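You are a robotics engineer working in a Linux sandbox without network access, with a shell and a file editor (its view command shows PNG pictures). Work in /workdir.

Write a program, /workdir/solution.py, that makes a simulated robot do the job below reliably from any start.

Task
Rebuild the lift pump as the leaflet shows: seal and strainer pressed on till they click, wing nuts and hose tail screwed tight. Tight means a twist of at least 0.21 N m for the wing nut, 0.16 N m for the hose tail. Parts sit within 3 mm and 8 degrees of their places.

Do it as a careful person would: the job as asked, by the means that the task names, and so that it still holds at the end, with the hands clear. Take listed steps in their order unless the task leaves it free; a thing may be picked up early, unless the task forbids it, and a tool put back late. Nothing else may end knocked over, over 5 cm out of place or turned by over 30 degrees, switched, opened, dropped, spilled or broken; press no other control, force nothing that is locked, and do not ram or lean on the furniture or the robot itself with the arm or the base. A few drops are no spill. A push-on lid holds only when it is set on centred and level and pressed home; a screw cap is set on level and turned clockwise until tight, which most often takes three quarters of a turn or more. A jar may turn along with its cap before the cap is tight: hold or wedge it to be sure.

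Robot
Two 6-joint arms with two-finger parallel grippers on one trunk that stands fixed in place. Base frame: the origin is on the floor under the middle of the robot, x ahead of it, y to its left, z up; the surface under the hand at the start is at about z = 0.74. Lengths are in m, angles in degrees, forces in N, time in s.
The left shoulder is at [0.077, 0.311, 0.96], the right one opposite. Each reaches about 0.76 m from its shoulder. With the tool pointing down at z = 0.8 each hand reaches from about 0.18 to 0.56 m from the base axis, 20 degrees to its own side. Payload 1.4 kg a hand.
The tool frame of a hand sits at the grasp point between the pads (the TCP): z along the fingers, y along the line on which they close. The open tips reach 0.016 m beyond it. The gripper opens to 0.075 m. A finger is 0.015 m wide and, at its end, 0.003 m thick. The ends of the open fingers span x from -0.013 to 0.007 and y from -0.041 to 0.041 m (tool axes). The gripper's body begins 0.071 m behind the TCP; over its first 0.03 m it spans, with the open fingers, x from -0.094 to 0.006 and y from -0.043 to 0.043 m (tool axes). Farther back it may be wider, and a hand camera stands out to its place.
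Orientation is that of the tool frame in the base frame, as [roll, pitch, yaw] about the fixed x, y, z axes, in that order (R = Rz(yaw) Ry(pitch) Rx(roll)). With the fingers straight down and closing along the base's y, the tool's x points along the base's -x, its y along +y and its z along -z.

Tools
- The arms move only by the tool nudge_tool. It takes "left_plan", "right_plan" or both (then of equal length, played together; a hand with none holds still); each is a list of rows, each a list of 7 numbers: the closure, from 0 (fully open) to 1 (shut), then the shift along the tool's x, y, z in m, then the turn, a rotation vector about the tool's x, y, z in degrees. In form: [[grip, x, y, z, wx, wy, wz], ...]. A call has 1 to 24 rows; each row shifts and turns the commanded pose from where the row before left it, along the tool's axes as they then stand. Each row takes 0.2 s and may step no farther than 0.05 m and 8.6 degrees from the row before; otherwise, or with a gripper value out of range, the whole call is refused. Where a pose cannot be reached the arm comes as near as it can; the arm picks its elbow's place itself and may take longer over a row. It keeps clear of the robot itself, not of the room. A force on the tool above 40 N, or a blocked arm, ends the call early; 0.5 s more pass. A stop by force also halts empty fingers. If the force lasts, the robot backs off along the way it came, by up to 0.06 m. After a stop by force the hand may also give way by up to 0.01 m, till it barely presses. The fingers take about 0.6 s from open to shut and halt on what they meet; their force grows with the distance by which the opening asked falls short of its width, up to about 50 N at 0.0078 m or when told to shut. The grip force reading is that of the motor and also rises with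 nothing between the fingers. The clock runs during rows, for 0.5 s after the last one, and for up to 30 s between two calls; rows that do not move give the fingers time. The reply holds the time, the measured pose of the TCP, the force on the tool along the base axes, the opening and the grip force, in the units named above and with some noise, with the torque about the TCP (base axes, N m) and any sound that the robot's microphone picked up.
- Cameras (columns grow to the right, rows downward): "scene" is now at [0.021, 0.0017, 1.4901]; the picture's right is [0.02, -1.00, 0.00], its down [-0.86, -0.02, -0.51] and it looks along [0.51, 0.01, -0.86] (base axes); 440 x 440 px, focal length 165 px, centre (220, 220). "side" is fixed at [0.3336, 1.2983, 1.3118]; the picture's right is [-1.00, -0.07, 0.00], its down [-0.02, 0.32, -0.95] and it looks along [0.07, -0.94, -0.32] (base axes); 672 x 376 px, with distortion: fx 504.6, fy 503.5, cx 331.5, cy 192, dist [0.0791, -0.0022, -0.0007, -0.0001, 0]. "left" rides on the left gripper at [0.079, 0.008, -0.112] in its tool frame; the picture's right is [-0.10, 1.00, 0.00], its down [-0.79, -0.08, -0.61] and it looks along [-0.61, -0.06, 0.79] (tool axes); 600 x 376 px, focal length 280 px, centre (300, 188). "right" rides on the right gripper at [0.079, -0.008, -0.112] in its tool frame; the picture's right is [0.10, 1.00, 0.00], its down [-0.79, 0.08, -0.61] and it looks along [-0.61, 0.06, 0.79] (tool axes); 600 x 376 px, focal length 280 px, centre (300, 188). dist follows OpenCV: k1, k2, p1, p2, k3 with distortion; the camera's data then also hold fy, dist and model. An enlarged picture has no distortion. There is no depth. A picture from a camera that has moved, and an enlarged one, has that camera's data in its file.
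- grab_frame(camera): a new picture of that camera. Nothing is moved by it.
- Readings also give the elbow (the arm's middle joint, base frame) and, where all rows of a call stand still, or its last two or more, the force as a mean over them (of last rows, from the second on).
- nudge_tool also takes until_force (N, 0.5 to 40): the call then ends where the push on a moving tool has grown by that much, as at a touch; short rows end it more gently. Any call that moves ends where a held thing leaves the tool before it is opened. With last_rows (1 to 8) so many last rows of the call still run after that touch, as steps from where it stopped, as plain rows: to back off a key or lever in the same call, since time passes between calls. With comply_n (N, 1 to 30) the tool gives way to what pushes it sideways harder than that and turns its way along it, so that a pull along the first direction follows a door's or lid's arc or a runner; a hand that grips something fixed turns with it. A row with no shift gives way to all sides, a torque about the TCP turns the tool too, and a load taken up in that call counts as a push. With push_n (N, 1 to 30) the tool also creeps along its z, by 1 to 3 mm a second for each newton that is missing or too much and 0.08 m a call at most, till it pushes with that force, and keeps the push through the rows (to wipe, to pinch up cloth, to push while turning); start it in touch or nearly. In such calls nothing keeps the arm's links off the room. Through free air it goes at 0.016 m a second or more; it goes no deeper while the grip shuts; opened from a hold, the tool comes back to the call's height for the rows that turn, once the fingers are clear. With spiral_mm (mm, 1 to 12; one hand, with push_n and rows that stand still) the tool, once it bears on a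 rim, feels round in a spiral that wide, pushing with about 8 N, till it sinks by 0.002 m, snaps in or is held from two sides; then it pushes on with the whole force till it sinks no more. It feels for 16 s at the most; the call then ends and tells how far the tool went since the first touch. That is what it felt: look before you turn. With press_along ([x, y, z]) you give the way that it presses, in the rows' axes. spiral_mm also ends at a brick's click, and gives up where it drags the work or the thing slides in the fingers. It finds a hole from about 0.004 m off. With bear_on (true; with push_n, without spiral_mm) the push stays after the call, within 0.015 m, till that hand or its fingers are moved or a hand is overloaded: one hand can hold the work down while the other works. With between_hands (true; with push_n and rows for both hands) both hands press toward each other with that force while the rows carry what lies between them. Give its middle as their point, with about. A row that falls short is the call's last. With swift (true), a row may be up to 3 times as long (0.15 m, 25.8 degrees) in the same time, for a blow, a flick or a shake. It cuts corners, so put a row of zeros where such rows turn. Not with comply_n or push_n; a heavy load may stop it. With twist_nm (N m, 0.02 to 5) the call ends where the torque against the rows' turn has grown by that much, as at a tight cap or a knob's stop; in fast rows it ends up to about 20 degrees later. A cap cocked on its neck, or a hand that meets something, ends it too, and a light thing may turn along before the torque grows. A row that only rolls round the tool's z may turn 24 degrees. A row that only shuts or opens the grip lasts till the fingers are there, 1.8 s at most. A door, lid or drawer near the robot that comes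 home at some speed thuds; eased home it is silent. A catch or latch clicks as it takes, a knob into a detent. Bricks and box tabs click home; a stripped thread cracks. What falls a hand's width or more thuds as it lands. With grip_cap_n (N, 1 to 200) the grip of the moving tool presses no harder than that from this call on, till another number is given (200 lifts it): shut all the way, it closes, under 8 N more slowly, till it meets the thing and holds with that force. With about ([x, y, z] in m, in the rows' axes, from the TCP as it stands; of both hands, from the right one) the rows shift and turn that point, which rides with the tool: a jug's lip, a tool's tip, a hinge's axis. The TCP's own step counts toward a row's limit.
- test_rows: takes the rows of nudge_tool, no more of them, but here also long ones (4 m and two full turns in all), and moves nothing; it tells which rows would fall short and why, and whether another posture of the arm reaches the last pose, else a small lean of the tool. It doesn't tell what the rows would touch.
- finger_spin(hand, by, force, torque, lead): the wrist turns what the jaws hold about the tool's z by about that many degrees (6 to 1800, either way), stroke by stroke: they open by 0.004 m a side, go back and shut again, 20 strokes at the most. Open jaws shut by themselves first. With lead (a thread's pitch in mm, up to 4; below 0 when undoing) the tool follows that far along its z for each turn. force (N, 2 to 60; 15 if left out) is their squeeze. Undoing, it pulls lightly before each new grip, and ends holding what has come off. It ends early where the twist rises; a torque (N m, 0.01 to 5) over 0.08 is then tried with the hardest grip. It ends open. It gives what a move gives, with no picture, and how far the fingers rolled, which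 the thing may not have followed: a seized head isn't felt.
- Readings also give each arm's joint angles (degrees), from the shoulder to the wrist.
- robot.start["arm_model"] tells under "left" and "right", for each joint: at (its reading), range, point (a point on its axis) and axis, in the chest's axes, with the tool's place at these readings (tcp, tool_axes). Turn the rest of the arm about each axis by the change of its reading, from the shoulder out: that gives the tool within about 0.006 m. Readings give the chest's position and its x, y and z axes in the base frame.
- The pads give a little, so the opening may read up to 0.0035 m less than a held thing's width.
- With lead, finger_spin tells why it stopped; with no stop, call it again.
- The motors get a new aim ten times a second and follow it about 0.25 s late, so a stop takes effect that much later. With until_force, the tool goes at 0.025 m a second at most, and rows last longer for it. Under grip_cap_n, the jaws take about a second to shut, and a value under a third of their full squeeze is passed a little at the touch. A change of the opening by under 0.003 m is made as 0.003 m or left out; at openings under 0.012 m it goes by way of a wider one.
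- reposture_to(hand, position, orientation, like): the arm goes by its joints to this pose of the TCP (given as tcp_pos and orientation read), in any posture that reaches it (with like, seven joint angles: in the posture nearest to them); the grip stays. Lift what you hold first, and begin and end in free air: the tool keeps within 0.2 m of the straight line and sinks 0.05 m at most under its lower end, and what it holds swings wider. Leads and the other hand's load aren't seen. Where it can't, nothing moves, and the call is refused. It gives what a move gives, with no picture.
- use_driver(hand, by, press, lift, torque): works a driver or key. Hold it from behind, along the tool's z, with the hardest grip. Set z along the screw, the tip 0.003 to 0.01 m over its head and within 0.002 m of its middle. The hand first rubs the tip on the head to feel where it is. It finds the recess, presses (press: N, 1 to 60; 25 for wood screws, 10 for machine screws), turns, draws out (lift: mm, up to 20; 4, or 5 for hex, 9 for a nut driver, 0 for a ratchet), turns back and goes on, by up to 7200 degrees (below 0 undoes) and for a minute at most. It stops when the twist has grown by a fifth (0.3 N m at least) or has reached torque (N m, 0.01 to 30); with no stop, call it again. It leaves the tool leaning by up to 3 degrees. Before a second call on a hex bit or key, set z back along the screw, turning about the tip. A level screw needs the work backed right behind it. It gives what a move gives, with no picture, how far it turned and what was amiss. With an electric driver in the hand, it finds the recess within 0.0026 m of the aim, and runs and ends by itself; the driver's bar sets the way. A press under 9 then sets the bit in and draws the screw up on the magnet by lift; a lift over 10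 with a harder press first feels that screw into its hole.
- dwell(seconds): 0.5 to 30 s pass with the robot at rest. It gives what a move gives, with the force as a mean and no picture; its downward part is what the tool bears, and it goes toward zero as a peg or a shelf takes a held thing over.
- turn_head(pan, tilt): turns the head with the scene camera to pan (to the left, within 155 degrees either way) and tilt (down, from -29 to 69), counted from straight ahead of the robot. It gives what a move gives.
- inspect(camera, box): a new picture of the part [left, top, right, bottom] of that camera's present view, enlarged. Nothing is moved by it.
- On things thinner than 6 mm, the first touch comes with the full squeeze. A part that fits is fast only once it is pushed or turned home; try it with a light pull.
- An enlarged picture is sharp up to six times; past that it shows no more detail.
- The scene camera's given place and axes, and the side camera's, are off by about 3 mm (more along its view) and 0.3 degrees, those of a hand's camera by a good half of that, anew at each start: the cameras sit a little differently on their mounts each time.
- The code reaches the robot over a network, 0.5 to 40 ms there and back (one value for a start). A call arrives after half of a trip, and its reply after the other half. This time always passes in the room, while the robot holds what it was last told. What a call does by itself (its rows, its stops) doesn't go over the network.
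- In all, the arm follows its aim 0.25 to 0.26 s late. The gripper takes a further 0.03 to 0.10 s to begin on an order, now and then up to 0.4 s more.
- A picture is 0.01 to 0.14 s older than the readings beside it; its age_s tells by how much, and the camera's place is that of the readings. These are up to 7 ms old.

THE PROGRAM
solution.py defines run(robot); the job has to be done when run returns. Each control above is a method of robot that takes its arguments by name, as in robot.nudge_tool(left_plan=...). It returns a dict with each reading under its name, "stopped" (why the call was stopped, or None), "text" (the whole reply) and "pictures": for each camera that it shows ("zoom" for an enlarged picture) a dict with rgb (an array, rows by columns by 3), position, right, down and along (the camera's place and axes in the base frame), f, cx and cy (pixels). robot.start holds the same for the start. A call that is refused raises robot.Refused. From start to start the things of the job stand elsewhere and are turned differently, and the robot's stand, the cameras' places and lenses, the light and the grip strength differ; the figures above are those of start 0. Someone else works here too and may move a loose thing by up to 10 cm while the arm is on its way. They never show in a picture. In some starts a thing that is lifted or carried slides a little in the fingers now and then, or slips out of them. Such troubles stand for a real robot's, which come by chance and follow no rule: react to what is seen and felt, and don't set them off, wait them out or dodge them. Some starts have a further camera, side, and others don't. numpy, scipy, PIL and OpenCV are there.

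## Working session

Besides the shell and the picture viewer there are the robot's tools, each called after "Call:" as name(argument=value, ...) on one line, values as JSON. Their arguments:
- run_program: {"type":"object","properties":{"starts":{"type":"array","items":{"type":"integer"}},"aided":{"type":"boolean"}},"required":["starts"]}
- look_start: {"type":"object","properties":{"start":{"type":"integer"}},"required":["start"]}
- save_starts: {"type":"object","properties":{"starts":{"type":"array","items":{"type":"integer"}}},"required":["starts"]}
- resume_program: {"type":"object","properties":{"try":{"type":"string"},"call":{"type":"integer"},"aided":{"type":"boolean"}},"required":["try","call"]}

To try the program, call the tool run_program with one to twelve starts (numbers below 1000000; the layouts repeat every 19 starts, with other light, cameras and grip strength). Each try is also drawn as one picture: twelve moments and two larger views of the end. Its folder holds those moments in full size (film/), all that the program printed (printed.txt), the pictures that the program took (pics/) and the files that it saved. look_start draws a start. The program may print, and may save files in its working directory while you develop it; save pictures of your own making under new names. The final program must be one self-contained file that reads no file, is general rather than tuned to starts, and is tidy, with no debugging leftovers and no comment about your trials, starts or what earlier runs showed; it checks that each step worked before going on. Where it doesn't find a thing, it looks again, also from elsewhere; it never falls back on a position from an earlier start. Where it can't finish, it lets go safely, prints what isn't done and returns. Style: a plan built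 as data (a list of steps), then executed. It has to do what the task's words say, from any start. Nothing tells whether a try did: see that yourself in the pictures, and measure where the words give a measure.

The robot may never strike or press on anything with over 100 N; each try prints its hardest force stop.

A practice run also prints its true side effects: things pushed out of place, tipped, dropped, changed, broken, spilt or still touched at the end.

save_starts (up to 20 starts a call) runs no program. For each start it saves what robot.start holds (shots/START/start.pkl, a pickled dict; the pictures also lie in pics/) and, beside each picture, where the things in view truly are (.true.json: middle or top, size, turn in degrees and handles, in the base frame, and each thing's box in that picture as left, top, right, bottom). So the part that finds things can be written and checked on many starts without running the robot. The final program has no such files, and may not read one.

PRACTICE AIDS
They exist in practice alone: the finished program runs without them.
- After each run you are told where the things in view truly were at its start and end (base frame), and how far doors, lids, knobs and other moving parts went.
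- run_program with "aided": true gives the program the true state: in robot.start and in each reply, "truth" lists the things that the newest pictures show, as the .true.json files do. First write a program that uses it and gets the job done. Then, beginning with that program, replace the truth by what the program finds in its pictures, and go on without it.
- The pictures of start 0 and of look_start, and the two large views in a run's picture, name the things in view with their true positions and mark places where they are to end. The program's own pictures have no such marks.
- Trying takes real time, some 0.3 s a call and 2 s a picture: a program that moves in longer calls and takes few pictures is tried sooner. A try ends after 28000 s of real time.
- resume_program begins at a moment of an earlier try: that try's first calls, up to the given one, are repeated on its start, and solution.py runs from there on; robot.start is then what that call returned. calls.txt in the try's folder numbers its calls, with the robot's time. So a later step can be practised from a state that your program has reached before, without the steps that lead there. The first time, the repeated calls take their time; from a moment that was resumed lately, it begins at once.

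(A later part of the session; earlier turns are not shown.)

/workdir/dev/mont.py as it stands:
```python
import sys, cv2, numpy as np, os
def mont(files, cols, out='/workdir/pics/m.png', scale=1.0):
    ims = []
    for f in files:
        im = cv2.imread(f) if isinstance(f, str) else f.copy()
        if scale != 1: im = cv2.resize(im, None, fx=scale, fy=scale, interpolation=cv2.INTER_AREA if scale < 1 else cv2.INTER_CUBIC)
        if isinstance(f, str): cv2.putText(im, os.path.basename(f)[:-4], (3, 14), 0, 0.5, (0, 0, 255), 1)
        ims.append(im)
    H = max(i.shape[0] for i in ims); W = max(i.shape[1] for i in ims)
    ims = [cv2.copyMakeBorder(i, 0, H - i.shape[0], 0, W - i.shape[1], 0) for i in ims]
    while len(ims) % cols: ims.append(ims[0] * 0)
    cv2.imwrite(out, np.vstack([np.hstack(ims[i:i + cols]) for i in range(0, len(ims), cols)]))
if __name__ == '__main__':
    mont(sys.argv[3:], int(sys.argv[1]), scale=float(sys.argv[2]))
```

Call:
run_program(starts=[0])

```text
start 0: the program ran to its end; ended at 59 s after 58 calls; force stops 0; side effects: none; picture: runs/006_start0/film.png
truly, at the start (base frame, m): pump impeller middle [0.42, 0.2, 0.769], turned -90.0 degrees; pump gasket middle [0.53, 0.184, 0.764], turned -90.0 degrees; pump cover middle [0.346, -0.003, 0.761], turned 7.0 degrees; valve poppet middle [0.463, 0.265, 0.773], turned -56.0 degrees; shaft seal middle [0.42, 0.135, 0.765], turned -90.0 degrees; wing nut middle [0.634, -0.166, 0.746], turned 55.0 degrees; wing nut middle [0.576, -0.045, 0.761], turned -156.0 degrees; wing nut middle [0.373, -0.25, 0.761], turned 33.0 degrees; inlet strainer middle [0.566, -0.254, 0.765], turned 16.0 degrees; hose tail middle [0.355, 0.33, 0.758], turned 46.0 degrees; pump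 motor middle [0.495, 0.03, 0.797], turned -90.0 degrees; lift pump kit board middle [0.495, 0.02, 0.753], turned -90.0 degrees
truly, at the end (base frame, m): pump impeller middle [0.42, 0.2, 0.769], turned -90.0 degrees; pump gasket middle [0.53, 0.184, 0.764], turned -90.0 degrees; pump cover middle [0.346, -0.003, 0.761], turned 7.0 degrees; valve poppet middle [0.463, 0.265, 0.773], turned -56.0 degrees; shaft seal middle [0.42, 0.135, 0.765], turned -90.0 degrees; wing nut middle [0.634, -0.166, 0.746], turned 55.0 degrees; wing nut middle [0.576, -0.045, 0.761], turned -156.0 degrees; wing nut middle [0.373, -0.25, 0.761], turned 33.0 degrees; inlet strainer middle [0.566, -0.254, 0.765], turned 16.0 degrees; hose tail middle [0.355, 0.33, 0.758], turned 46.0 degrees; pump motor middle [0.495, 0.03, 0.797], turned -90.0 degrees; lift pump kit board middle [0.495, 0.02, 0.753], turned -90.0 degrees; orange t-shirt middle [0.634, -0.422, 0.777], its own corners (two of the hem, then the upper outer ends) [[0.562, -0.421, 0.741], [0.633, -0.408, 0.742], [0.686, -0.511, 0.741], [0.585, -0.348, 0.742]], the middle of its top edge [0.723, -0.433, 0.745], 18% lying open; lift pump leaflet middle [0.769, 0.009, 0.873], turned -91.0 degrees
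```

```bash
cd /workdir; d=$(ls -d runs/* | tail -1); cat $d/out.txt | grep -v ^left | cut -c1-700
```

```text
big        [-98.8   0.4  99.1] [ 0.2 -0.1 -0. ] | tot [-98.8   0.4  99.1] [ 0.2 -0.1 -0. ] [-4.5, -2.4, -1.2] 1.6
zero       [ 0.2  0.  -0.1] [-0. -0.  0.] | tot [-98.6   0.4  99. ] [ 0.2 -0.1 -0. ] [-2.3, 0.0, -1.2] 2.3
zero       [-0.1 -0.   0. ] [-0. -0.  0.] | tot [-98.7   0.4  99. ] [ 0.2 -0.1 -0. ] [-1.5, -1.4, -0.1] 3.0
zero5      [ 0. -0.  0.] [-0. -0.  0.] | tot [-98.7   0.4  99. ] [ 0.2 -0.1 -0. ] [-1.2, -0.9, -0.7] 4.5
+x.4       [-0.   0.  -0.1] [-0. -0.  0.] | tot [-0.   0.  -0.1] [-0. -0.  0.] [-2.9, -1.2, -0.9] 5.2
+x.4       [-0.2 -0.   0. ] [-0. -0.  0.] | tot [-0.2  0.  -0.1] [-0. -0.  0.] [-1.6, -0.2, 0.3] 6.0
+x.4       [-0.   0.1  0. ] [-0. -0.  0.] | tot [-0.2  0.1 -0.1] [-0. -0.  0.] [0.2, 1.3, -0.1] 6.7
+x.4       [0. 0. 0.] [-0. -0.  0.] | tot [-0.2  0.1 -0.1] [-0. -0.  0.] [0.2, -0.4, -0.2] 7.4
+x.4       [ 1.2 -0.1  1.2] [0.1 0.2 0. ] | tot [ 1.  -0.   1.1] [0.1 0.2 0. ] [2.6, 0.9, 0.4] 8.1
+x.4       [ 0.1 -0.1  0.1] [0. 0. 0.] | tot [ 1.1 -0.1  1.2] [0.1 0.2 0. ] [0.6, 0.1, 0.4] 8.8
+x.4       [ 0.4 -0.2  0.6] [0. 0. 0.] | tot [ 1.5 -0.3  1.8] [0.1 0.2 0. ] [1.4, 0.0, 0.5] 9.6
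+x.4       [ 0.3 -0.1  0.1] [-0.   0.1  0. ] | tot [ 1.8 -0.4  1.9] [0.1 0.3 0. ] [1.7, 1.7, 0.9] 10.3
zero5      [ 0.3 -0.3  0.6] [0.1 0.1 0. ] | tot [ 2.1 -0.7  2.5] [0.2 0.4 0. ] [1.7, 1.2, 0.5] 11.8
-x.4zz     [0.1 0.  0. ] [-0.  0. -0.] | tot [ 2.2 -0.7  2.5] [0.2 0.4 0. ] [0.3, 0.9, 0.1] 12.9
-x.4zz     [0. 0. 0.] [-0.  0. -0.] | tot [ 2.2 -0.7  2.5] [0.2 0.4 0. ] [1.0, 2.1, -0.2] 14.0
-x.4zz     [0. 0. 0.] [-0.  0. -0.] | tot [ 2.2 -0.7  2.5] [0.2 0.4 0. ] [1.2, 0.5, 0.5] 15.2
-x.4zz     [-0.3 -0.3 -0.2] [-0.  0. -0.] | tot [ 1.9 -1.   2.3] [0.2 0.4 0. ] [-0.3, -0.4, -0.3] 16.3
-x.4zz     [ 0.  0. -0.] [-0.  0. -0.] | tot [ 1.9 -1.   2.3] [0.2 0.4 0. ] [0.6, -0.1, -0.2] 17.4
-x.4zz     [-2.1  0.9 -1.4] [-0.2 -0.4 -0. ] | tot [-0.2 -0.1  0.9] [-0. -0.  0.] [-1.2, 0.0, -0.2] 18.5
-x.4zz     [-0.2 -0.1 -0.2] [ 0.  -0.1  0.1] | tot [-0.4 -0.2  0.7] [ 0.  -0.1  0.1] [-1.6, 0.1, -0.9] 19.6
-x.4zz     [-0.1 -0.   0. ] [-0. -0. -0.] | tot [-0.5 -0.2  0.7] [ 0.  -0.1  0.1] [-2.1, 0.5, -1.1] 20.8
+z1        [-0.1 -0.   0.3] [-0. -0. -0.] | tot [-0.6 -0.2  1. ] [ 0.  -0.1  0.1] [-1.3, -1.7, -1.1] 21.5
+z1        [-0.3  0.1  0.4] [-0. -0. -0.] | tot [-0.9 -0.1  1.4] [ 0.  -0.1  0.1] [-1.0, -0.2, 0.3] 22.2
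+z1        [-0.4  0.1  0.6] [-0. -0. -0.] | tot [-1.3 -0.   2. ] [ 0.  -0.1  0.1] [-0.5, 0.2, -0.5] 22.9
+z1        [-0.3  0.3  0.5] [-0.1 -0.1 -0. ] | tot [-1.6  0.3  2.5] [-0.1 -0.2  0.1] [0.1, 0.6, -0.2] 23.6
+z1        [-0.4 -0.3  0.4] [ 0.  -0.1 -0. ] | tot [-2.  -0.   2.9] [-0.1 -0.3  0.1] [0.8, 0.2, 1.2] 24.4
-z1        [ 0.2 -0.5 -0.2] [-0.   0.1  0. ] | tot [-1.8 -0.5  2.7] [-0.1 -0.2  0.1] [-0.5, -1.0, -0.2] 25.1
-z1        [ 0.2  0.1 -0.1] [-0.  0.  0.] | tot [-1.6 -0.4  2.6] [-0.1 -0.2  0.1] [-0.8, -0.1, 0.0] 25.8
-z1        [ 0.4  0.2 -0.1] [ 0.1  0.1 -0.1] | tot [-1.2 -0.2  2.5] [-0.  -0.1 -0. ] [-1.7, -1.8, -0.2] 26.5
-z1        [-0.  -0.1 -0.2] [-0. -0.  0.] | tot [-1.2 -0.3  2.3] [-0.  -0.1 -0. ] [-1.5, 0.1, 0.2] 27.2
-z1        [ 0.3  0.  -0.6] [0.  0.1 0. ] | tot [-0.9 -0.3  1.7] [-0. -0.  0.] [-0.1, -0.5, 0.0] 27.9
+y1        [0.  0.4 0.2] [-0.  -0.1 -0. ] | tot [-0.9  0.1  1.9] [-0.  -0.1 -0. ] [-0.9, -1.5, -0.3] 28.7
+y1        [ 0.3  1.4 -0.7] [-0.   0.1 -0.2] | tot [-0.6  1.5  1.2] [-0.   0.  -0.2] [-6.1, -2.9, -2.3] 29.4
+y1        [-1.4 -0.4 -0.8] [-0.1 -0.2  0.1] | tot [-2.   1.1  0.4] [-0.1 -0.2 -0.1] [-2.2, -0.7, -0.7] 30.1
+y1        [0.3 1.3 0.2] [ 0.  -0.   0.1] | tot [-1.7  2.4  0.6] [-0.1 -0.2 -0. ] [-2.1, -1.3, -1.5] 30.8
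-y1        [-0.4 -0.3 -1.2] [-0.  -0.1 -0. ] | tot [-2.1  2.1 -0.6] [-0.1 -0.3 -0. ] [-1.0, -1.5, -0.5] 31.6
-y1        [-0.3 -0.3 -0.1] [ 0. -0. -0.] | tot [-2.4  1.8 -0.7] [-0.1 -0.3 -0. ] [1.3, -0.2, 0.1] 32.3
-y1        [-0.5 -0.7 -0. ] [ 0.  -0.   0.1] | tot [-2.9  1.1 -0.7] [-0.1 -0.3  0.1] [0.3, 0.1, 0.5] 33.0
-y1        [ 1.  -0.7  1.1] [0.1 0.2 0. ] | tot [-1.9  0.4  0.4] [ 0.  -0.1  0.1] [2.3, 1.0, 0.3] 33.7
out        [61.1 58.4  2.1] [-0.   0.6 -0.2] | tot [59.1 58.9  2.6] [-0.   0.5 -0.1] [2.6, 0.7, 0.7] 34.8
back       [-59.6 -60.4  -2.6] [-0.2 -0.8  0.2] | tot [-0.6 -1.4  0.5] [-0.2 -0.3  0.1] [-5.7, -2.0, -1.2] 36.0
out        [60.8 61.   1.5] [ 0.2  0.9 -0.2] | tot [60.1 59.7  2.1] [-0.   0.6 -0.1] [-2.3, -1.7, -0.7] 37.1
back       [-61.1 -60.5  -2.3] [-0.2 -0.9  0.2] | tot [-1.1 -0.7  0.4] [-0.2 -0.3  0.1] [-6.5, -2.5, -0.7] 38.2
out        [60.1 60.   2. ] [ 0.2  0.8 -0.2] | tot [58.9 59.4  2.5] [-0.   0.5 -0.1] [3.2, 2.3, 0.5] 39.3
back       [-61.  -59.3  -2.1] [-0.2 -0.9  0.1] | tot [-2.2  0.2  0.9] [-0.2 -0.4 -0. ] [-4.6, -1.2, -1.3] 40.4
roll       [2.2 0.6 2. ] [ 0.8  0.7 63.6] | tot [0.  0.8 2.9] [ 0.4  0.4 63.6] [-2.6, -1.0, -0.7] 42.5
back       [-2.4  0.7 -2.5] [ -0.8  -0.4 -63.1] | tot [-1.7 -1.   0.4] [-0.3 -0.1  0.5] [-3.9, -1.8, -0.5] 44.7
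roll       [1.8 1.2 2.9] [ 0.8  0.4 62.9] | tot [0.1 0.3 3.3] [ 0.4  0.4 63.4] [3.1, 0.8, 0.5] 46.8
back       [-2.6  0.5 -3.3] [ -0.7  -0.5 -63.1] | tot [-1.5 -1.8 -0. ] [-0.2 -0.2  0.3] [-3.3, -0.3, 0.1] 48.9
roll       [2.3 2.8 2.6] [ 0.6  0.4 63.1] | tot [0.8 1.  2.6] [ 0.3  0.3 63.4] [-4.8, -2.0, -1.5] 51.0
back       [-3.5  1.3 -2.3] [ -0.5  -0.2 -63.2] | tot [-1.9 -1.6  0.3] [-0.3 -0.   0.2] [-5.9, -1.5, -0.8] 53.1
pitch      [-16.8   8.   10.1] [-1.6 10.2 -0.7] | tot [-18.7   6.4  10.4] [-1.9 10.2 -0.5] [-3.5, -2.0, -2.1] 54.3
back       [20.1 -7.4 -3.7] [  1.4 -18.8   0.2] | tot [ 0.3 -1.4  3.5] [-0.6 -8.6 -0.1] [3.3, 1.3, 0.1] 55.4
pitch      [-13.7   6.4   9.1] [-1.2 19.6  0.1] | tot [-14.5   5.1  10.3] [-1.7 11.  -0.2] [-7.0, -2.6, -2.1] 56.5
back       [15.9 -6.9 -3.4] [  1.5 -19.4   0.3] | tot [ 0.4 -2.   4.2] [-0.3 -8.4  0.2] [5.1, 3.2, 0.5] 57.6
{'stopped': None, 'text': 'right hand would fall short: row 1 (row 1: joint 4 at its end (1 is at the shoulder); short by 0.18 m and 0.0 degrees; no clear posture reaches the last pose from here)', 'right hand would fall short': 'row 1 (row 1: joint 4 at its end (1 is at the shoulder); short by 0.18 m and 0.0 degrees; no clear posture reaches the last pose from here)', 'pictures': {}}
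{'stopped': None, 'text': "right hand would fall short: row 1 (row 1: the arm would meet the robot's body; short by 0.065 m and 0.0 degrees; no clear posture reaches the last pose from here)", 'right hand would fall short': "row 1 (row 1: the arm would meet the robot's body; short by 0.065 m and 0.0 degrees; no clear posture reaches the last pose from here)", 'pictures': {}}
time_s: 58.7
right_tcp_pos: [0.3504, -0.1506, 0.8987]
right_orientation: [-179.8, 19.4, -179.8]
right_wrist_force: [4.6, 2.2, 1.1]
right_wrist_torque: [0.01, 0.05, -0.04]
right_opening: 0.075
right_gripper_force: 0.0
right_joint angles: [28.4, 7.4, 0.0, 115.0, 40.4, 99.2, 26.8]
right_elbow: [0.1079, -0.274, 1.2219]
chest position: [-0.0001, 0.0, 0.9601]
chest axes: [[1.0, 0.0, 0.0], [0.0, 1.0, 0.0], [0.0, 0.0, 1.0]]
head pan, tilt: [1.4, 59.6]
```

```bash
cd /workdir
cat > dev/geo.py <<'EOF'
import numpy as np
import cv2
from scipy.spatial import ConvexHull
from scipy.spatial.transform import Rotation

EX, EY, EZ = np.eye(3)


# ---------------------------------------------------------------- poses (mm, degrees)

def rot(vec):
    """Rotation matrix of a rotation vector in degrees."""
    return cv2.Rodrigues(np.radians(np.asarray(vec, float)))[0]


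def rotvec(R):
    return np.degrees(Rotation.from_matrix(R).as_rotvec())


def pose(p=(0, 0, 0), R=None):
    T = np.eye(4)
    T[:3, 3] = p
    if R is not None:
        T[:3, :3] = R
    return T


def spin(angle):
    return pose(R=rot(EZ * angle))


def inv(T):
    return pose(-T[:3, :3].T @ T[:3, 3], T[:3, :3].T)


def apply(T, P):
    return np.asarray(P, float) @ T[:3, :3].T + T[:3, 3]


def shifted(T, d):
    return pose(T[:3, 3] + d, T[:3, :3])


def moved(T, d):
    """T shifted by d[:3] and turned by d[3:] about its own origin, both along the outer axes."""
    return pose(T[:3, 3] + d[:3], rot(d[3:]) @ T[:3, :3])


def gap(A, B):
    """The d for which moved(A, d) is B."""
    return np.r_[B[:3, 3] - A[:3, 3], rotvec(B[:3, :3] @ A[:3, :3].T)]


def norm(v):
    return np.linalg.norm(v, axis=-1)


def unit(v):
    return v / np.maximum(norm(v), 1e-12)[..., None]


def wrap(angle, period=360.0):
    return (angle + period / 2) % period - period / 2


def polar(r, angle, z=0.0):
    return np.array([r * np.cos(np.radians(angle)), r * np.sin(np.radians(angle)), z])


def bearing(v):
    return np.degrees(np.arctan2(v[1], v[0]))


def angle_between(a, b):
    return np.degrees(np.arccos(np.clip(unit(a) @ unit(b), -1, 1)))


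def upright(T):
    """T with the smallest turn that sets its z axis vertical."""
    z = T[:3, 2]
    return pose(T[:3, 3], rot(unit(np.cross(z, EZ) + 1e-9 * EX) * angle_between(z, EZ)) @ T[:3, :3])


# ---------------------------------------------------------------- solids

class Lathe:
    """Solid of revolution about a vertical axis; the profile (r, z) runs anticlockwise."""

    def __init__(self, profile, at=(0, 0), rings=None):
        self.a = np.array(profile, float)
        self.b = np.roll(self.a, -1, 0)
        self.at = np.array([at[0], at[1], 0.0])
        self.rings = range(len(self.a)) if rings is None else rings

    def edges(self, eye, step):
        """Points and tangents along the rims and along the outline seen from eye."""
        e = eye - self.at
        P, D = [], []
        for r, z in self.a[list(self.rings)]:
            if r > 0:
                t = np.linspace(0, 2 * np.pi, max(12, int(2 * np.pi * r / step)), endpoint=False)
                P.append(np.c_[r * np.cos(t), r * np.sin(t), z + 0 * t])
                D.append(np.c_[-np.sin(t), np.cos(t), 0 * t])
        for (r0, z0), (r1, z1) in zip(self.a, self.b):
            if z1 - z0 > 0.9 and max(r0, r1) > 0:
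                c = (r0 + (r1 - r0) / (z1 - z0) * (e[2] - z0)) / max(np.hypot(e[0], e[1]), 1e-6)
                n = max(1, int((z1 - z0) / step))
                s = (np.arange(n)[:, None] + 0.5) / n
                for side in (-1, 1) if abs(c) < 1 else ():
                    t = bearing(e) + side * np.degrees(np.arccos(c))
                    p, q = polar(r0, t, z0), polar(r1, t, z1)
                    P.append(p + s * (q - p))
                    D.append(np.tile(unit(q - p), (n, 1)))
        if not P:
            return np.zeros((0, 3)), np.zeros((0, 3))
        return np.vstack(P) + self.at, np.vstack(D)

    def blocks(self, P, U, near):
        """Whether the rays from P along U meet the surface beyond the distance near."""
        P = P - self.at
        hit = np.zeros(len(P), bool)
        uu, pu, pp = (U[:, :2] ** 2).sum(1), (P[:, :2] * U[:, :2]).sum(1), (P[:, :2] ** 2).sum(1)
        with np.errstate(all='ignore'):
            for (r0, z0), (r1, z1) in zip(self.a, self.b):
                if abs(z1 - z0) < 1e-6:
                    t = (z0 - P[:, 2]) / U[:, 2]
                    r = np.sqrt(pp + 2 * t * pu + t * t * uu)
                    hit |= (t > near) & (r >= min(r0, r1)) & (r <= max(r0, r1))
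                elif max(r0, r1) > 0:
                    k = (r1 - r0) / (z1 - z0)
                    m, n = r0 + k * (P[:, 2] - z0), k * U[:, 2]
                    A, B = uu - n * n, pu - m * n
                    root = np.sqrt(B * B - A * (pp - m * m))
                    for t in ((-B - root) / A, (-B + root) / A):
                        z = P[:, 2] + t * U[:, 2]
                        hit |= (t > near) & (z >= min(z0, z1)) & (z <= max(z0, z1))
        return hit

    def distance(self, P):
        """Signed distance, below zero inside."""
        Q = np.c_[norm(P[:, :2] - self.at[:2]) + 1e-9, P[:, 2]][:, None] - self.a
        d = self.b - self.a
        s = np.clip((Q * d).sum(2) / (d * d).sum(1), 0, 1)
        on_axis = (self.a[:, 0] == 0) & (self.b[:, 0] == 0)
        dist = norm(Q - s[..., None] * d)[:, ~on_axis].min(1)
        crosses = (Q[..., 1] >= 0) != (Q[..., 1] >= d[:, 1])
        right = (Q[..., 0] * d[:, 1] - Q[..., 1] * d[:, 0]) * d[:, 1] < 0
        return np.where((crosses & right).sum(1) % 2, -dist, dist)


class Convex:
    """Convex hull of some corners."""

    def __init__(self, corners, drawn=True):
        self.corners = np.array(corners, float)
        hull = ConvexHull(self.corners)
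        self.planes = np.unique(hull.equations.round(6), axis=0)
        self.lines = sorted({tuple(sorted(set(hull.simplices[i]) & set(hull.simplices[j])))
                             for i, near in enumerate(hull.neighbors) for j in near
                             if drawn and hull.equations[i, :3] @ hull.equations[j, :3] < 0.97})

    def edges(self, eye, step):
        P, D = [np.zeros((0, 3))], [np.zeros((0, 3))]
        for i, j in self.lines:
            p, q = self.corners[i], self.corners[j]
            n = int(norm(q - p) / step + 0.4)
            P.append(p + (np.arange(n)[:, None] + 0.5) / max(n, 1) * (q - p))
            D.append(np.tile(unit(q - p), (n, 1)))
        return np.vstack(P), np.vstack(D)

    def blocks(self, P, U, near):
        height, rate = P @ self.planes[:, :3].T + self.planes[:, 3], U @ self.planes[:, :3].T
        t = -height / np.where(np.abs(rate) < 1e-9, 1e-9, rate)
        enter = np.where(rate <= -1e-9, t, near).max(1)
        return np.where(rate > -1e-9, t, np.inf).min(1) > np.maximum(enter, near)

    def distance(self, P):
        return (P @ self.planes[:, :3].T + self.planes[:, 3]).max(1)


def box(xs, ys, zs, turn=0.0, drawn=True):
    return Convex(apply(spin(turn), [(x, y, z) for x in xs for y in ys for z in zs]), drawn)


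def tube(inner, outer, z0, z1, at=(0, 0)):
    return Lathe([(inner, z0), (outer, z0), (outer, z1), (inner, z1)], at)


class Shape:
    """A union of solids."""

    def __init__(self, *solids):
        self.solids = solids

    def distance(self, P):
        return np.min([s.distance(P) for s in self.solids], 0)

    def hides(self, P, eye):
        U = unit(eye - P)
        return np.any([s.blocks(P, U, 0.25) for s in self.solids], 0)

    def visible_edges(self, eye, step, wanted=None):
        found = [s.edges(eye, step) for s in self.solids]
        P, D = np.vstack([p for p, _ in found]), np.vstack([d for _, d in found])
        owner = np.repeat(np.arange(len(found)), [len(p) for p, _ in found])
        keep = np.ones(len(P), bool) if wanted is None else wanted(P)
        keep[keep] = ~self.hides(P[keep], eye)
        for i, s in enumerate(self.solids):
            others = keep & (owner != i)
            keep[others] = s.distance(P[others]) > 0.05
        return P[keep], D[keep]
EOF
cat > dev/vis.py <<'EOF'


# ---------------------------------------------------------------- pictures and model fitting

class Picture:
    """An image with its pinhole model; poses given to it are in the camera's frame."""

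    def __init__(self, rgb, f, cx, cy):
        self.rgb, self.f, self.c = rgb, f, np.array([cx - 0.5, cy - 0.5])
        self.size = np.array(rgb.shape[1::-1])
        self.smooth = cv2.GaussianBlur(rgb.astype(np.float32), (0, 0), 0.8)

    def project(self, X):
        return self.f * X[..., :2] / np.maximum(X[..., 2:], 1.0) + self.c

    def ray(self, uv):
        uv = np.asarray(uv, float)
        return np.concatenate([(uv - self.c) / self.f, np.ones(uv.shape[:-1] + (1,))], -1)

    def contains(self, X, margin=3):
        uv = self.project(X)
        return (X[..., 2] > 30) & np.all((uv > margin) & (uv < self.size - 1 - margin), -1)

    def sample(self, uv):
        uv = uv.astype(np.float32)
        return cv2.remap(self.smooth, uv[..., 0], uv[..., 1], cv2.INTER_LINEAR, borderMode=cv2.BORDER_REPLICATE)

    def outline(self, shape, T, others=(), spacing=7):
        """The shape's visible edge points (own frame) and their normals in the image."""
        step = max(0.4, spacing * norm(T[:3, 3]) / self.f)
        P, D = shape.visible_edges(inv(T)[:3, 3], step, lambda P: self.contains(apply(T, P)))
        for other, To in others:
            free = ~other.hides(apply(inv(To) @ T, P), inv(To)[:3, 3])
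            P, D = P[free], D[free]
        t = unit(self.project(apply(T, P + 0.01 * D)) - self.project(apply(T, P)))
        return P, t[:, ::-1] * [-1, 1]

    def edges_near(self, uv, n, reach):
        """Offsets along the normals n, and strengths, of the three best edges within reach."""
        s = np.arange(-reach - 2, reach + 3)
        line = uv[:, None] + s[:, None] * n[:, None]
        side = 1.5 * (n[:, ::-1] * [-1, 1])[:, None]
        colour = (self.sample(line) + self.sample(line + side) + self.sample(line - side)) / 3
        slope = norm(colour[:, 2:] - colour[:, :-2]) / 2
        a, b, c = slope[:, :-2], slope[:, 1:-1], slope[:, 2:]
        peak = np.where((b > a) & (b >= c), b, 0)
        offset = s[2:-2] + 0.5 * (a - c) / np.minimum(a - 2 * b + c, -1e-6)
        best = np.argsort(-peak * np.exp(-0.5 * (s[2:-2] / reach) ** 2), 1)[:, :3]
        level = np.take_along_axis(norm(colour[:, 2:-2]), best, 1)
        return np.take_along_axis(offset, best, 1), np.take_along_axis(peak, best, 1) / (1.5 + 0.012 * level)

    def responses(self, shrink):
        """Edge response of the shrunken image across eight directions."""
        small = cv2.resize(self.smooth, None, fx=1 / shrink, fy=1 / shrink, interpolation=cv2.INTER_AREA)
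        small = np.log(cv2.GaussianBlur(small, (0, 0), 0.7) + 25)
        gy, gx = np.gradient(small, axis=(0, 1))
        xx, xy, yy = (gx * gx).sum(2), (gx * gy).sum(2), (gy * gy).sum(2)
        maps = []
        for a in np.arange(8) * np.pi / 8:
            across = xx * np.cos(a) ** 2 + 2 * xy * np.cos(a) * np.sin(a) + yy * np.sin(a) ** 2
            m = np.maximum(across / (xx + yy + 1e-9) - 0.4, 0) ** 2 / 0.36 * np.tanh(np.sqrt(xx + yy) / 0.07)
            maps.append(cv2.GaussianBlur(m, (0, 0), 0.8))
        maps = np.array(maps)
        return maps - maps.mean(0)


def search(picture, shape, guesses, reach, others=(), shrink=3):
    """Slide each guessed pose over the picture by up to reach pixels; (score, pose), best first."""
    r = int(reach / shrink) + 1
    maps = np.pad(picture.responses(shrink), ((0, 0), (r + 1, r + 1), (r + 1, r + 1)))
    windows = np.lib.stride_tricks.sliding_window_view(maps, (2 * r + 1, 2 * r + 1), (1, 2))
    found = []
    for T in guesses:
        P, n = picture.outline(shape, T, others, spacing=3 * shrink)
        if len(P) < 8:
            continue
        uv = np.round((picture.project(apply(T, P)) + 0.5) / shrink - 0.5).astype(int) + 1
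        direction = np.round(np.arctan2(n[:, 1], n[:, 0]) / (np.pi / 8)).astype(int) % 8
        score = windows[direction, uv[:, 1], uv[:, 0]].sum(0) / (len(P) + 10)
        v, u = np.unravel_index(score.argmax(), score.shape)
        centre = picture.project(apply(T, P.mean(0)))
        a, b = picture.ray(centre), picture.ray(centre + shrink * np.array([u - r, v - r]))
        found.append((score[v, u], pose(R=rot(unit(np.cross(a, b)) * angle_between(a, b))) @ T))
    return sorted(found, key=lambda x: -x[0])


class Fit:
    """Result of fit(): the pose, what the pictures tell about it, and how well they agree."""

    def __init__(self, T, info, share, count):
        self.T, self.info, self.share, self.count = T, info, share, count


def fit(pictures, shape, T, mean, cov, others=(), reaches=(12, 8, 5, 3, 3)):
    """Pose of shape in the camera's frame from its edges, from T on, under a Gaussian prior."""
    prior = np.linalg.inv(cov)
    info, share, count = np.zeros((6, 6)), 0.0, 0
    for reach in reaches:
        seen = []
        for picture in pictures:
            P, n = picture.outline(shape, T, others)
            if len(P):
                uv = picture.project(apply(T, P))
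                offset, strength = picture.edges_near(uv, n, reach)
                seen.append((picture, P, n, (uv * n).sum(1)[:, None] + offset, strength))
        count = sum(len(s[1]) for s in seen)
        if count < 12:
            return Fit(mean, np.zeros((6, 6)), 0.0, count)
        for width in np.array([0.6, 0.45, 0.33, 0.25]) * reach:
            info, pull, agree = np.zeros((6, 6)), np.zeros(6), 0.0
            for picture, P, n, target, strength in seen:
                X = apply(T, P)
                miss = target - (picture.project(X) * n).sum(1)[:, None]
                weight = np.tanh(strength / 2) ** 2 / (1 + (miss / width) ** 2) ** 2
                best = weight.argmax(1)[:, None]
                miss, weight = np.take_along_axis(miss, best, 1)[:, 0], np.take_along_axis(weight, best, 1)[:, 0]
                g = picture.f / X[:, 2:] * np.c_[n, -(n * X[:, :2]).sum(1) / X[:, 2]]
                J = np.c_[g, np.radians(np.cross(X - T[:3, 3], g))]
                trust = 1 / (1.0 + len(P) / 100)
                info += trust * (J.T * weight) @ J
                pull += trust * (J.T * weight) @ miss
                agree += weight.sum()
            T = moved(T, np.linalg.solve(info + prior, pull + prior @ gap(T, mean)))
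            share = agree / count
    return Fit(T, info, share, count)


def spread(shift, turn, R=np.eye(3)):
    """Covariance of a pose from standard deviations along and about the axes R."""
    cov = np.zeros((6, 6))
    cov[:3, :3] = R @ np.diag(np.square(np.ones(3) * shift)) @ R.T
    cov[3:, 3:] = R @ np.diag(np.square(np.ones(3) * turn)) @ R.T
    return cov
EOF
cat > dev/off.py <<'EOF'
# offline helpers
import pickle, sys, json, glob
sys.path.insert(0, '/workdir/dev')
exec(open('/workdir/dev/geo.py').read()); exec(open('/workdir/dev/vis.py').read())
from mont import mont
np.set_printoptions(precision=2, suppress=True, linewidth=170)
def cam_of(m):
    return pose(np.array(m['position']) * 1000, Rotation.from_matrix(np.stack([m['right'], m['down'], m['along']], 1)).as_matrix())
def load_run(d):
    out = {}
    for name, cam, m, r in pickle.load(open(d + '/log.pkl', 'rb')):
        p = Picture(cv2.imread(f'{d}/{name}.png')[:, :, ::-1].copy(), m['f'], m['cx'], m['cy'])
        p.W = cam_of(m); p.r = r; p.cam = cam; p.name = name
        out[name] = p
    return out
def draw(p, items, scale=1, others=(), spacing=4):
    im = cv2.resize(p.rgb[:, :, ::-1], None, fx=scale, fy=scale, interpolation=cv2.INTER_CUBIC)
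    for k, (shape, T) in enumerate(items):
        P, n = p.outline(shape, T, others, spacing=spacing)
        for u in (p.project(apply(T, P)) + 0.5) * scale - 0.5:
            cv2.circle(im, tuple(np.round(u * 16).astype(int)), 10, [(255, 0, 255), (0, 255, 0), (255, 255, 0), (0, 0, 255)][k % 4], -1, cv2.LINE_AA, 4)
    return im
EOF
cat > t4.py <<'EOF'
exec(open('dev/off.py').read())
# rectified top view from the scene zoom, for first guesses
im = cv2.imread('runs/002_start0/z2.png'); m = json.load(open('runs/002_start0/pics/002_zoom.json'))
p = Picture(im[:,:,::-1].copy(), m['f'], m['cx'], m['cy']); W = cam_of(m)
R = load_run('runs/005_start16')
outs=[]
for n in ('motor_r1_full','motor_l1_full', 'impeller_l0_full','cover_r0_full'):
    outs.append(R[n].rgb[:,:,::-1])
mont(outs,2)
EOF
python3 t4.py
```

```text
(no output)
```

View /workdir/pics/m.png

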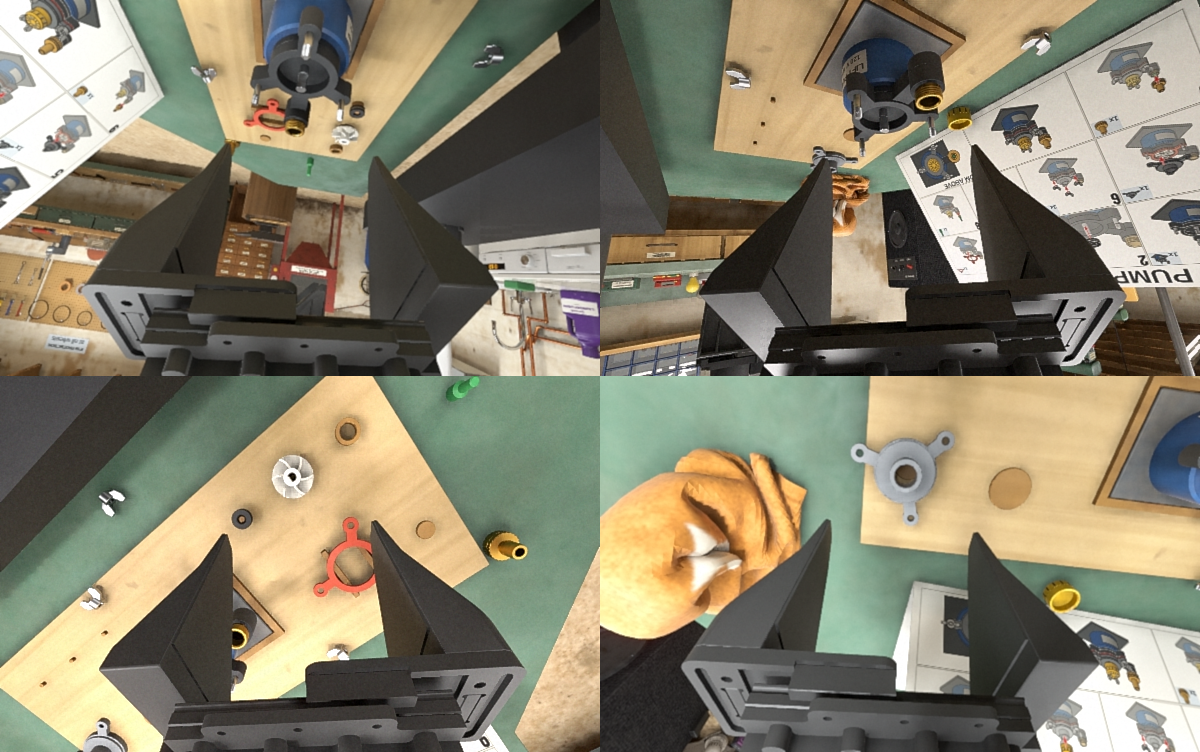

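```bash
cd /workdir; cat > t5.py <<'EOF'
exec(open('dev/off.py').read())
def L(n,k):
    m = json.load(open(f'runs/002_start0/pics/00{k}_zoom.json')); im = cv2.imread(f'runs/002_start0/{n}.png')
    p = Picture(im[:,:,::-1].copy(), m['f'], m['cx'], m['cy']); p.W = cam_of(m); return p
a, b, c = L('z3',3), L('z4',4), L('z2',2)
def tri(obs):
    A = np.zeros((3,3)); y = np.zeros(3)
    for p,uv in obs:
        d = unit(p.W[:3,:3] @ p.ray(uv)); M = np.eye(3)-np.outer(d,d); A+=M; y+=M@p.W[:3,3]
    return np.linalg.solve(A,y)
O = tri([(a,(208,160)),(b,(304,119))]); print(O)
for n,u,v in [('B',(171,97),(232,117)),('A',(287,155),(312,81)),('C',(165,208),(366,121)),('out',(95,151),(290,146)),('f1',(317,312),(408,194)),('f2',(96,306),(389,280)),('p1',(301,295),(395,193)),('p2',(112,291),(374,268)),('peg',(396,347),(445,168))]:
    print(n, tri([(a,u),(b,v)])-O)
# rectified board top
xs, ys = np.meshgrid(np.arange(495+150,495-150,-0.5), np.arange(20+320,20-320,-0.5), indexing='ij')
X = np.stack([xs,ys,754+0*xs],-1)
cv2.imwrite('pics/m.png', c.sample(c.project(apply(inv(c.W),X)))[:,:,::-1])
EOF
python3 t5.py
```

```text
[499.45  20.18 834.18]
B [37.95 21.85  8.04]
A [ -0.11 -43.65   7.42]
C [-38.13  21.97   7.9 ]
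out [-0.22 62.25  7.02]
f1 [-54.66 -64.09 -71.21]
f2 [-54.17  63.85 -70.97]
p1 [-47.01 -54.55 -66.5 ]
p2 [-45.19  54.9  -68.08]
peg [ -75.14 -109.18  -71.94][ WARN:0@0.300] global loadsave.cpp:1063 imwrite_ Unsupported depth image for selected encoder is fallbacked to CV_8U.
```

View /workdir/pics/m.png

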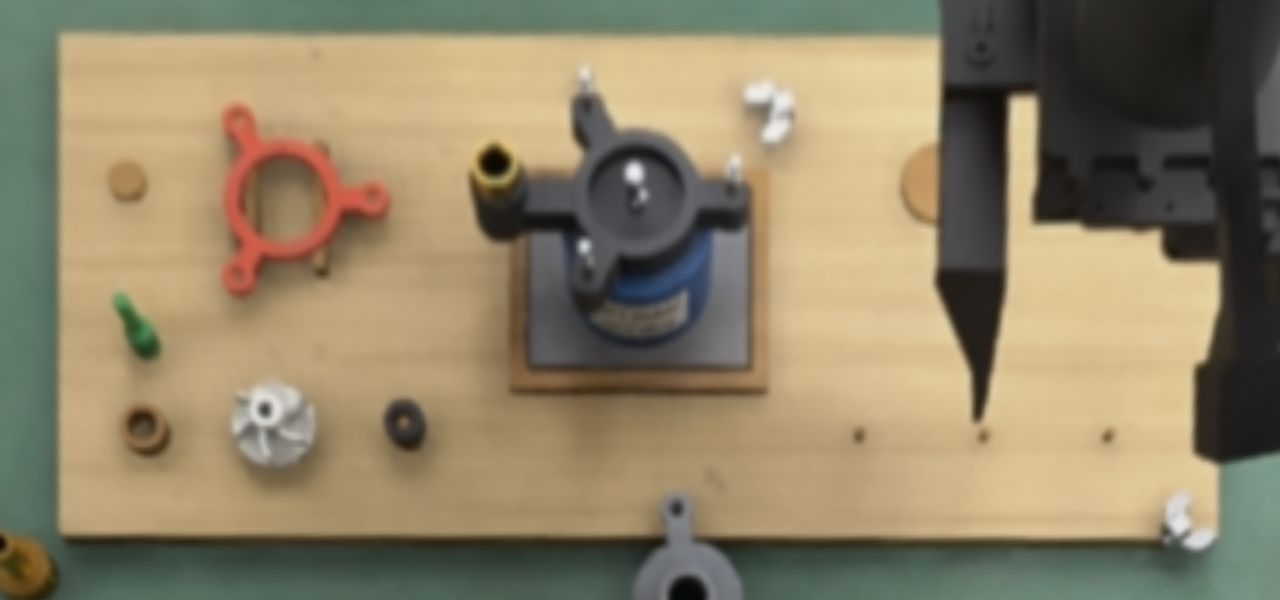

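```bash
cd /workdir; cat > dev/kin.py <<'EOF'


# ---------------------------------------------------------------- arm kinematics

JOINTS = [0, 1, 3, 4, 5, 6]


def camera_pose(picture):
    axes = np.stack([picture['right'], picture['down'], picture['along']], 1)
    return pose(np.array(picture['position']) * 1000, Rotation.from_matrix(axes).as_matrix())


def read_pose(reply, hand):
    R = Rotation.from_euler('xyz', reply[hand + '_orientation'], degrees=True).as_matrix()
    return pose(np.array(reply[hand + '_tcp_pos']) * 1000, R)


def tool_pose(p, yaw, tilt):
    """Fingers down, leaning by tilt toward the bearing yaw, the camera behind them."""
    return pose(p, rot(EZ * yaw) @ rot(-EY * tilt) @ np.diag([-1.0, 1.0, -1.0]))


class Chain:
    """Forward and inverse kinematics of one arm, as its motors read it."""

    def __init__(self, start, hand):
        model = start['arm_model'][hand]
        chest = pose(np.array(start['chest position']) * 1000, np.array(start['chest axes']).T)
        self.home = np.array(model['at'])[JOINTS]
        self.low, self.high = np.array(model['range'])[JOINTS].T
        self.points = apply(chest, np.array(model['point'])[JOINTS] * 1000)
        self.axes = unit(np.array(model['axis'])[JOINTS] @ chest[:3, :3].T)
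        self.tool = chest @ pose(np.array(model['tcp']) * 1000,
                                 Rotation.from_matrix(np.array(model['tool_axes']).T).as_matrix())

    def links(self, q):
        """The tool's pose, and a point on each joint's axis with that axis."""
        R, t, points, axes = np.eye(3), np.zeros(3), [], []
        for point, axis, angle in zip(self.points, self.axes, q - self.home):
            points.append(R @ point + t)
            axes.append(R @ axis)
            R = R @ rot(axis * angle)
            t = points[-1] - R @ point
        return pose(t, R) @ self.tool, np.array(points), np.array(axes)

    def forward(self, q):
        return self.links(q)[0]

    def jacobian(self, q):
        T, points, axes = self.links(q)
        return T, np.vstack([np.radians(np.cross(axes, T[:3, 3] - points)).T, axes.T])

    def inverse(self, goal, q, margin=0.0):
        """Joint angles for goal, searched from q on; None if out of reach."""
        weight = np.array([1, 1, 1, 4, 4, 4.0])
        before = np.inf
        for _ in range(40):
            T, J = self.jacobian(q)
            miss, J = gap(T, goal) * weight, J * weight[:, None]
            if norm(miss) < 0.01:
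                return q
            if abs(before - norm(miss)) < 0.002 * norm(miss):
                break
            before = norm(miss)
            step = np.linalg.solve(J.T @ J + 0.005 * np.eye(6), J.T @ miss)
            q = np.clip(q + step * min(1, 25 / np.abs(step).max()), self.low + margin, self.high - margin)
        return None
EOF
cat > dev/e5.py <<'EOF'
import pickle
def run(robot):
    rng = np.random.default_rng(1)
    truth = {t['name']: t for t in robot.start['truth']}
    O = np.array(truth['pump motor']['centre']) * 1000; O[1] -= 10; O[2] = 754
    log = []; moves = []
    state = {'r': robot.start}
    def shot(name, cam, box=None):
        p = robot.grab_frame(camera=cam)['pictures'][cam] if box is None else robot.inspect(camera=cam, box=box)['pictures']['zoom']
        cv2.imwrite(name + '.png', p['rgb'][:, :, ::-1])
        log.append((name, cam, {k: v for k, v in p.items() if k != 'rgb'}, {k: v for k, v in state['r'].items() if k != 'pictures'}))
        return p
    def rows_of(ch, qa, qb):
        n = 1
        while True:
            Ts = [ch.forward(qa + (qb - qa) * i / n) for i in range(n + 1)]
            D = [inv(a) @ b for a, b in zip(Ts, Ts[1:])]
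            if max(norm(d[:3, 3]) for d in D) < 40 and max(norm(rotvec(d[:3, :3])) for d in D) < 8: break
            n += 1
        return [[0.0, *map(float, d[:3, 3] / 1000), *map(float, rotvec(d[:3, :3]))] for d in D], Ts
    def ok(T, TC):
        pts = apply(T, [[0, 41, 16], [0, -41, 16], [-94, 43, -71], [-94, -43, -71], [105, 0, -100]])
        return pts[:, 2].min() > 865 and (pts[:, 0] - (O[0] + 140 + (pts[:, 2] - 740) * 0.65)).max() < 0
    robot.reposture_to(hand='left', position=[0.22, 0.5, 1.0], orientation=[180, 0, -150])
    for h in ('right', 'left'):
        ch = Chain(robot.start, h); TC = inv(read_pose(robot.start, h)) @ camera_pose(robot.start['pictures'][h])
        s = 1 if h == 'left' else -1
        state['r'] = robot.reposture_to(hand=h, position=[0.3, 0.2 * s, 0.98], orientation=[180, 0, 180])
        q = ch.inverse(tool_pose([300, 200 * s, 980], 0, 0), ch.home)
        k = 0
        while k < 26:
            yaw = -s * rng.uniform(-60, 130); tilt = rng.uniform(-20, 55)
            tgt = O + [rng.uniform(-40, 40), rng.uniform(-30, 30) + s * (rng.uniform(0, 200) if k % 2 else 0), 50]
            T = tool_pose([0, 0, 0], yaw, tilt); C = T @ TC
            T[:3, 3] = tgt - C[:3, :3] @ unit(np.array([0, -0.33, 1])) * rng.uniform(200, 330) - C[:3, 3]
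            q2 = ch.inverse(T, q, 4)
            if q2 is None: continue
            rows, Ts = rows_of(ch, q, q2)
            if len(rows) > 24 or not all(ok(t, TC) for t in Ts): continue
            t = robot.test_rows(**{h + '_plan': rows})
            if 'short' in t['text'] and 'would fall short' in t['text']: continue
            state['r'] = robot.nudge_tool(**{h + '_plan': rows}); moves.append((h, q, q2, {a: b for a, b in state['r'].items() if a != 'pictures'})); q = q2
            if k % 3 == 2:
                q2 = q + rng.choice([-1.5, 1.5], 6)
                state['r'] = robot.nudge_tool(**{h + '_plan': rows_of(ch, q, q2)[0]}); moves.append((h, q, q2, {a: b for a, b in state['r'].items() if a != 'pictures'})); q = q2
            p = shot(f'{h[0]}{k:02d}_full', h)
            X = apply(inv(camera_pose(p)), O + [0, 10, 60]); u = 280.2 * X[:2] / X[2] + [300, 188]
            if 60 < u[0] < 540 and 20 < u[1] < 200:
                x = int(np.clip(u[0] - 120, 0, 360)); y = int(np.clip(u[1] - 75, 0, 226))
                shot(f'{h[0]}{k:02d}_z', h, [x, y, x + 240, y + 150])
            k += 1
        robot.reposture_to(hand=h, position=[0.3, 0.2 * s, 1.0], orientation=[180, 0, 180])
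        robot.reposture_to(hand=h, position=[0.22, 0.5 * s, 1.0], orientation=[180, 0, -150 * s])
    pickle.dump(log, open('log.pkl', 'wb')); pickle.dump((moves, {k: v for k, v in robot.start.items()}), open('moves.pkl', 'wb'))
EOF
cat dev/geo.py dev/kin.py dev/e5.py > solution.py
```

```text
(no output)
```

Call:
run_program(starts=[8,0,19], aided=true)

```text
start 8: the program ran to its end; ended at 159 s after 224 calls; force stops 0; side effects: none; picture: runs/007_start8/film.png
truly, at the start (base frame, m): pump impeller middle [0.32, 0.2, 0.769], turned -90.0 degrees; pump gasket middle [0.43, 0.184, 0.764], turned -90.0 degrees; pump cover middle [0.394, -0.115, 0.766], turned -88.0 degrees; valve poppet middle [0.243, 0.292, 0.759], turned -168.0 degrees; shaft seal middle [0.32, 0.135, 0.765], turned -90.0 degrees; wing nut middle [0.252, 0.193, 0.747], turned 56.0 degrees; wing nut middle [0.338, -0.268, 0.761], turned -153.0 degrees; wing nut middle [0.506, -0.055, 0.761], turned 180.0 degrees; inlet strainer middle [0.246, -0.225, 0.751], turned 101.0 degrees; hose tail middle [0.346, 0.331, 0.763], turned 8.0 degrees; pump motor middle [0.395, 0.03, 0.797], turned -90.0 degrees; lift pump kit board middle [0.395, 0.02, 0.753], turned -90.0 degrees; orange t-shirt middle [0.534, -0.422, 0.777], its own corners (two of the hem, then the upper outer ends) [[0.462, -0.421, 0.741], [0.533, -0.408, 0.742], [0.586, -0.511, 0.741], [0.485, -0.348, 0.742]], the middle of its top edge [0.623, -0.433, 0.745], 18% lying open
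truly, at the end (base frame, m): pump impeller middle [0.32, 0.2, 0.769], turned -90.0 degrees; pump gasket middle [0.43, 0.184, 0.764], turned -90.0 degrees; pump cover middle [0.394, -0.115, 0.766], turned -88.0 degrees; valve poppet middle [0.243, 0.292, 0.759], turned -168.0 degrees; shaft seal middle [0.32, 0.135, 0.765], turned -90.0 degrees; wing nut middle [0.252, 0.193, 0.747], turned 56.0 degrees; wing nut middle [0.338, -0.268, 0.761], turned -153.0 degrees; wing nut middle [0.506, -0.055, 0.761], turned 180.0 degrees; inlet strainer middle [0.246, -0.225, 0.751], turned 101.0 degrees; hose tail middle [0.346, 0.331, 0.763], turned 8.0 degrees; orange t-shirt middle [0.534, -0.422, 0.777], its own corners (two of the hem, then the upper outer ends) [[0.462, -0.421, 0.741], [0.533, -0.408, 0.742], [0.586, -0.511, 0.741], [0.485, -0.348, 0.742]], the middle of its top edge [0.623, -0.433, 0.745], 18% lying open

start 0: the simulator could not run this start; take another

start 19: the simulator could not run this start; take another
```

```bash
cd /workdir; ls -d runs/*; ls -la --time-style=full-iso runs/*/log.pkl | tail -3
```

```text
runs/002_start0
runs/003_start0
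runs/004_start0
runs/005_start16
runs/006_start0
runs/007_start0
runs/007_start19
runs/007_start8
-rw-r--r-- 1 agent agent   7740 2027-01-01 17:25:21.074203869 +0000 runs/004_start0/log.pkl
-rw-r--r-- 1 agent agent  55966 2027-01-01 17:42:12.292368479 +0000 runs/005_start16/log.pkl
-rw-r--r-- 1 agent agent 256431 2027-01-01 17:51:19.160901285 +0000 runs/007_start8/log.pkl
```

```bash
cd /workdir
ls runs/007_start0 | tail -5; ls runs/007_start0 | wc -l; ls runs/007_start19 | wc -l; ls runs/007_start8 | wc -l; tail -3 runs/007_start0/calls.txt
```

```text
r24_full.png
r24_z.png
r25_full.png
r25_z.png
solution.py
84
83
105tail: cannot open 'runs/007_start0/calls.txt' for reading: No such file or directory
```

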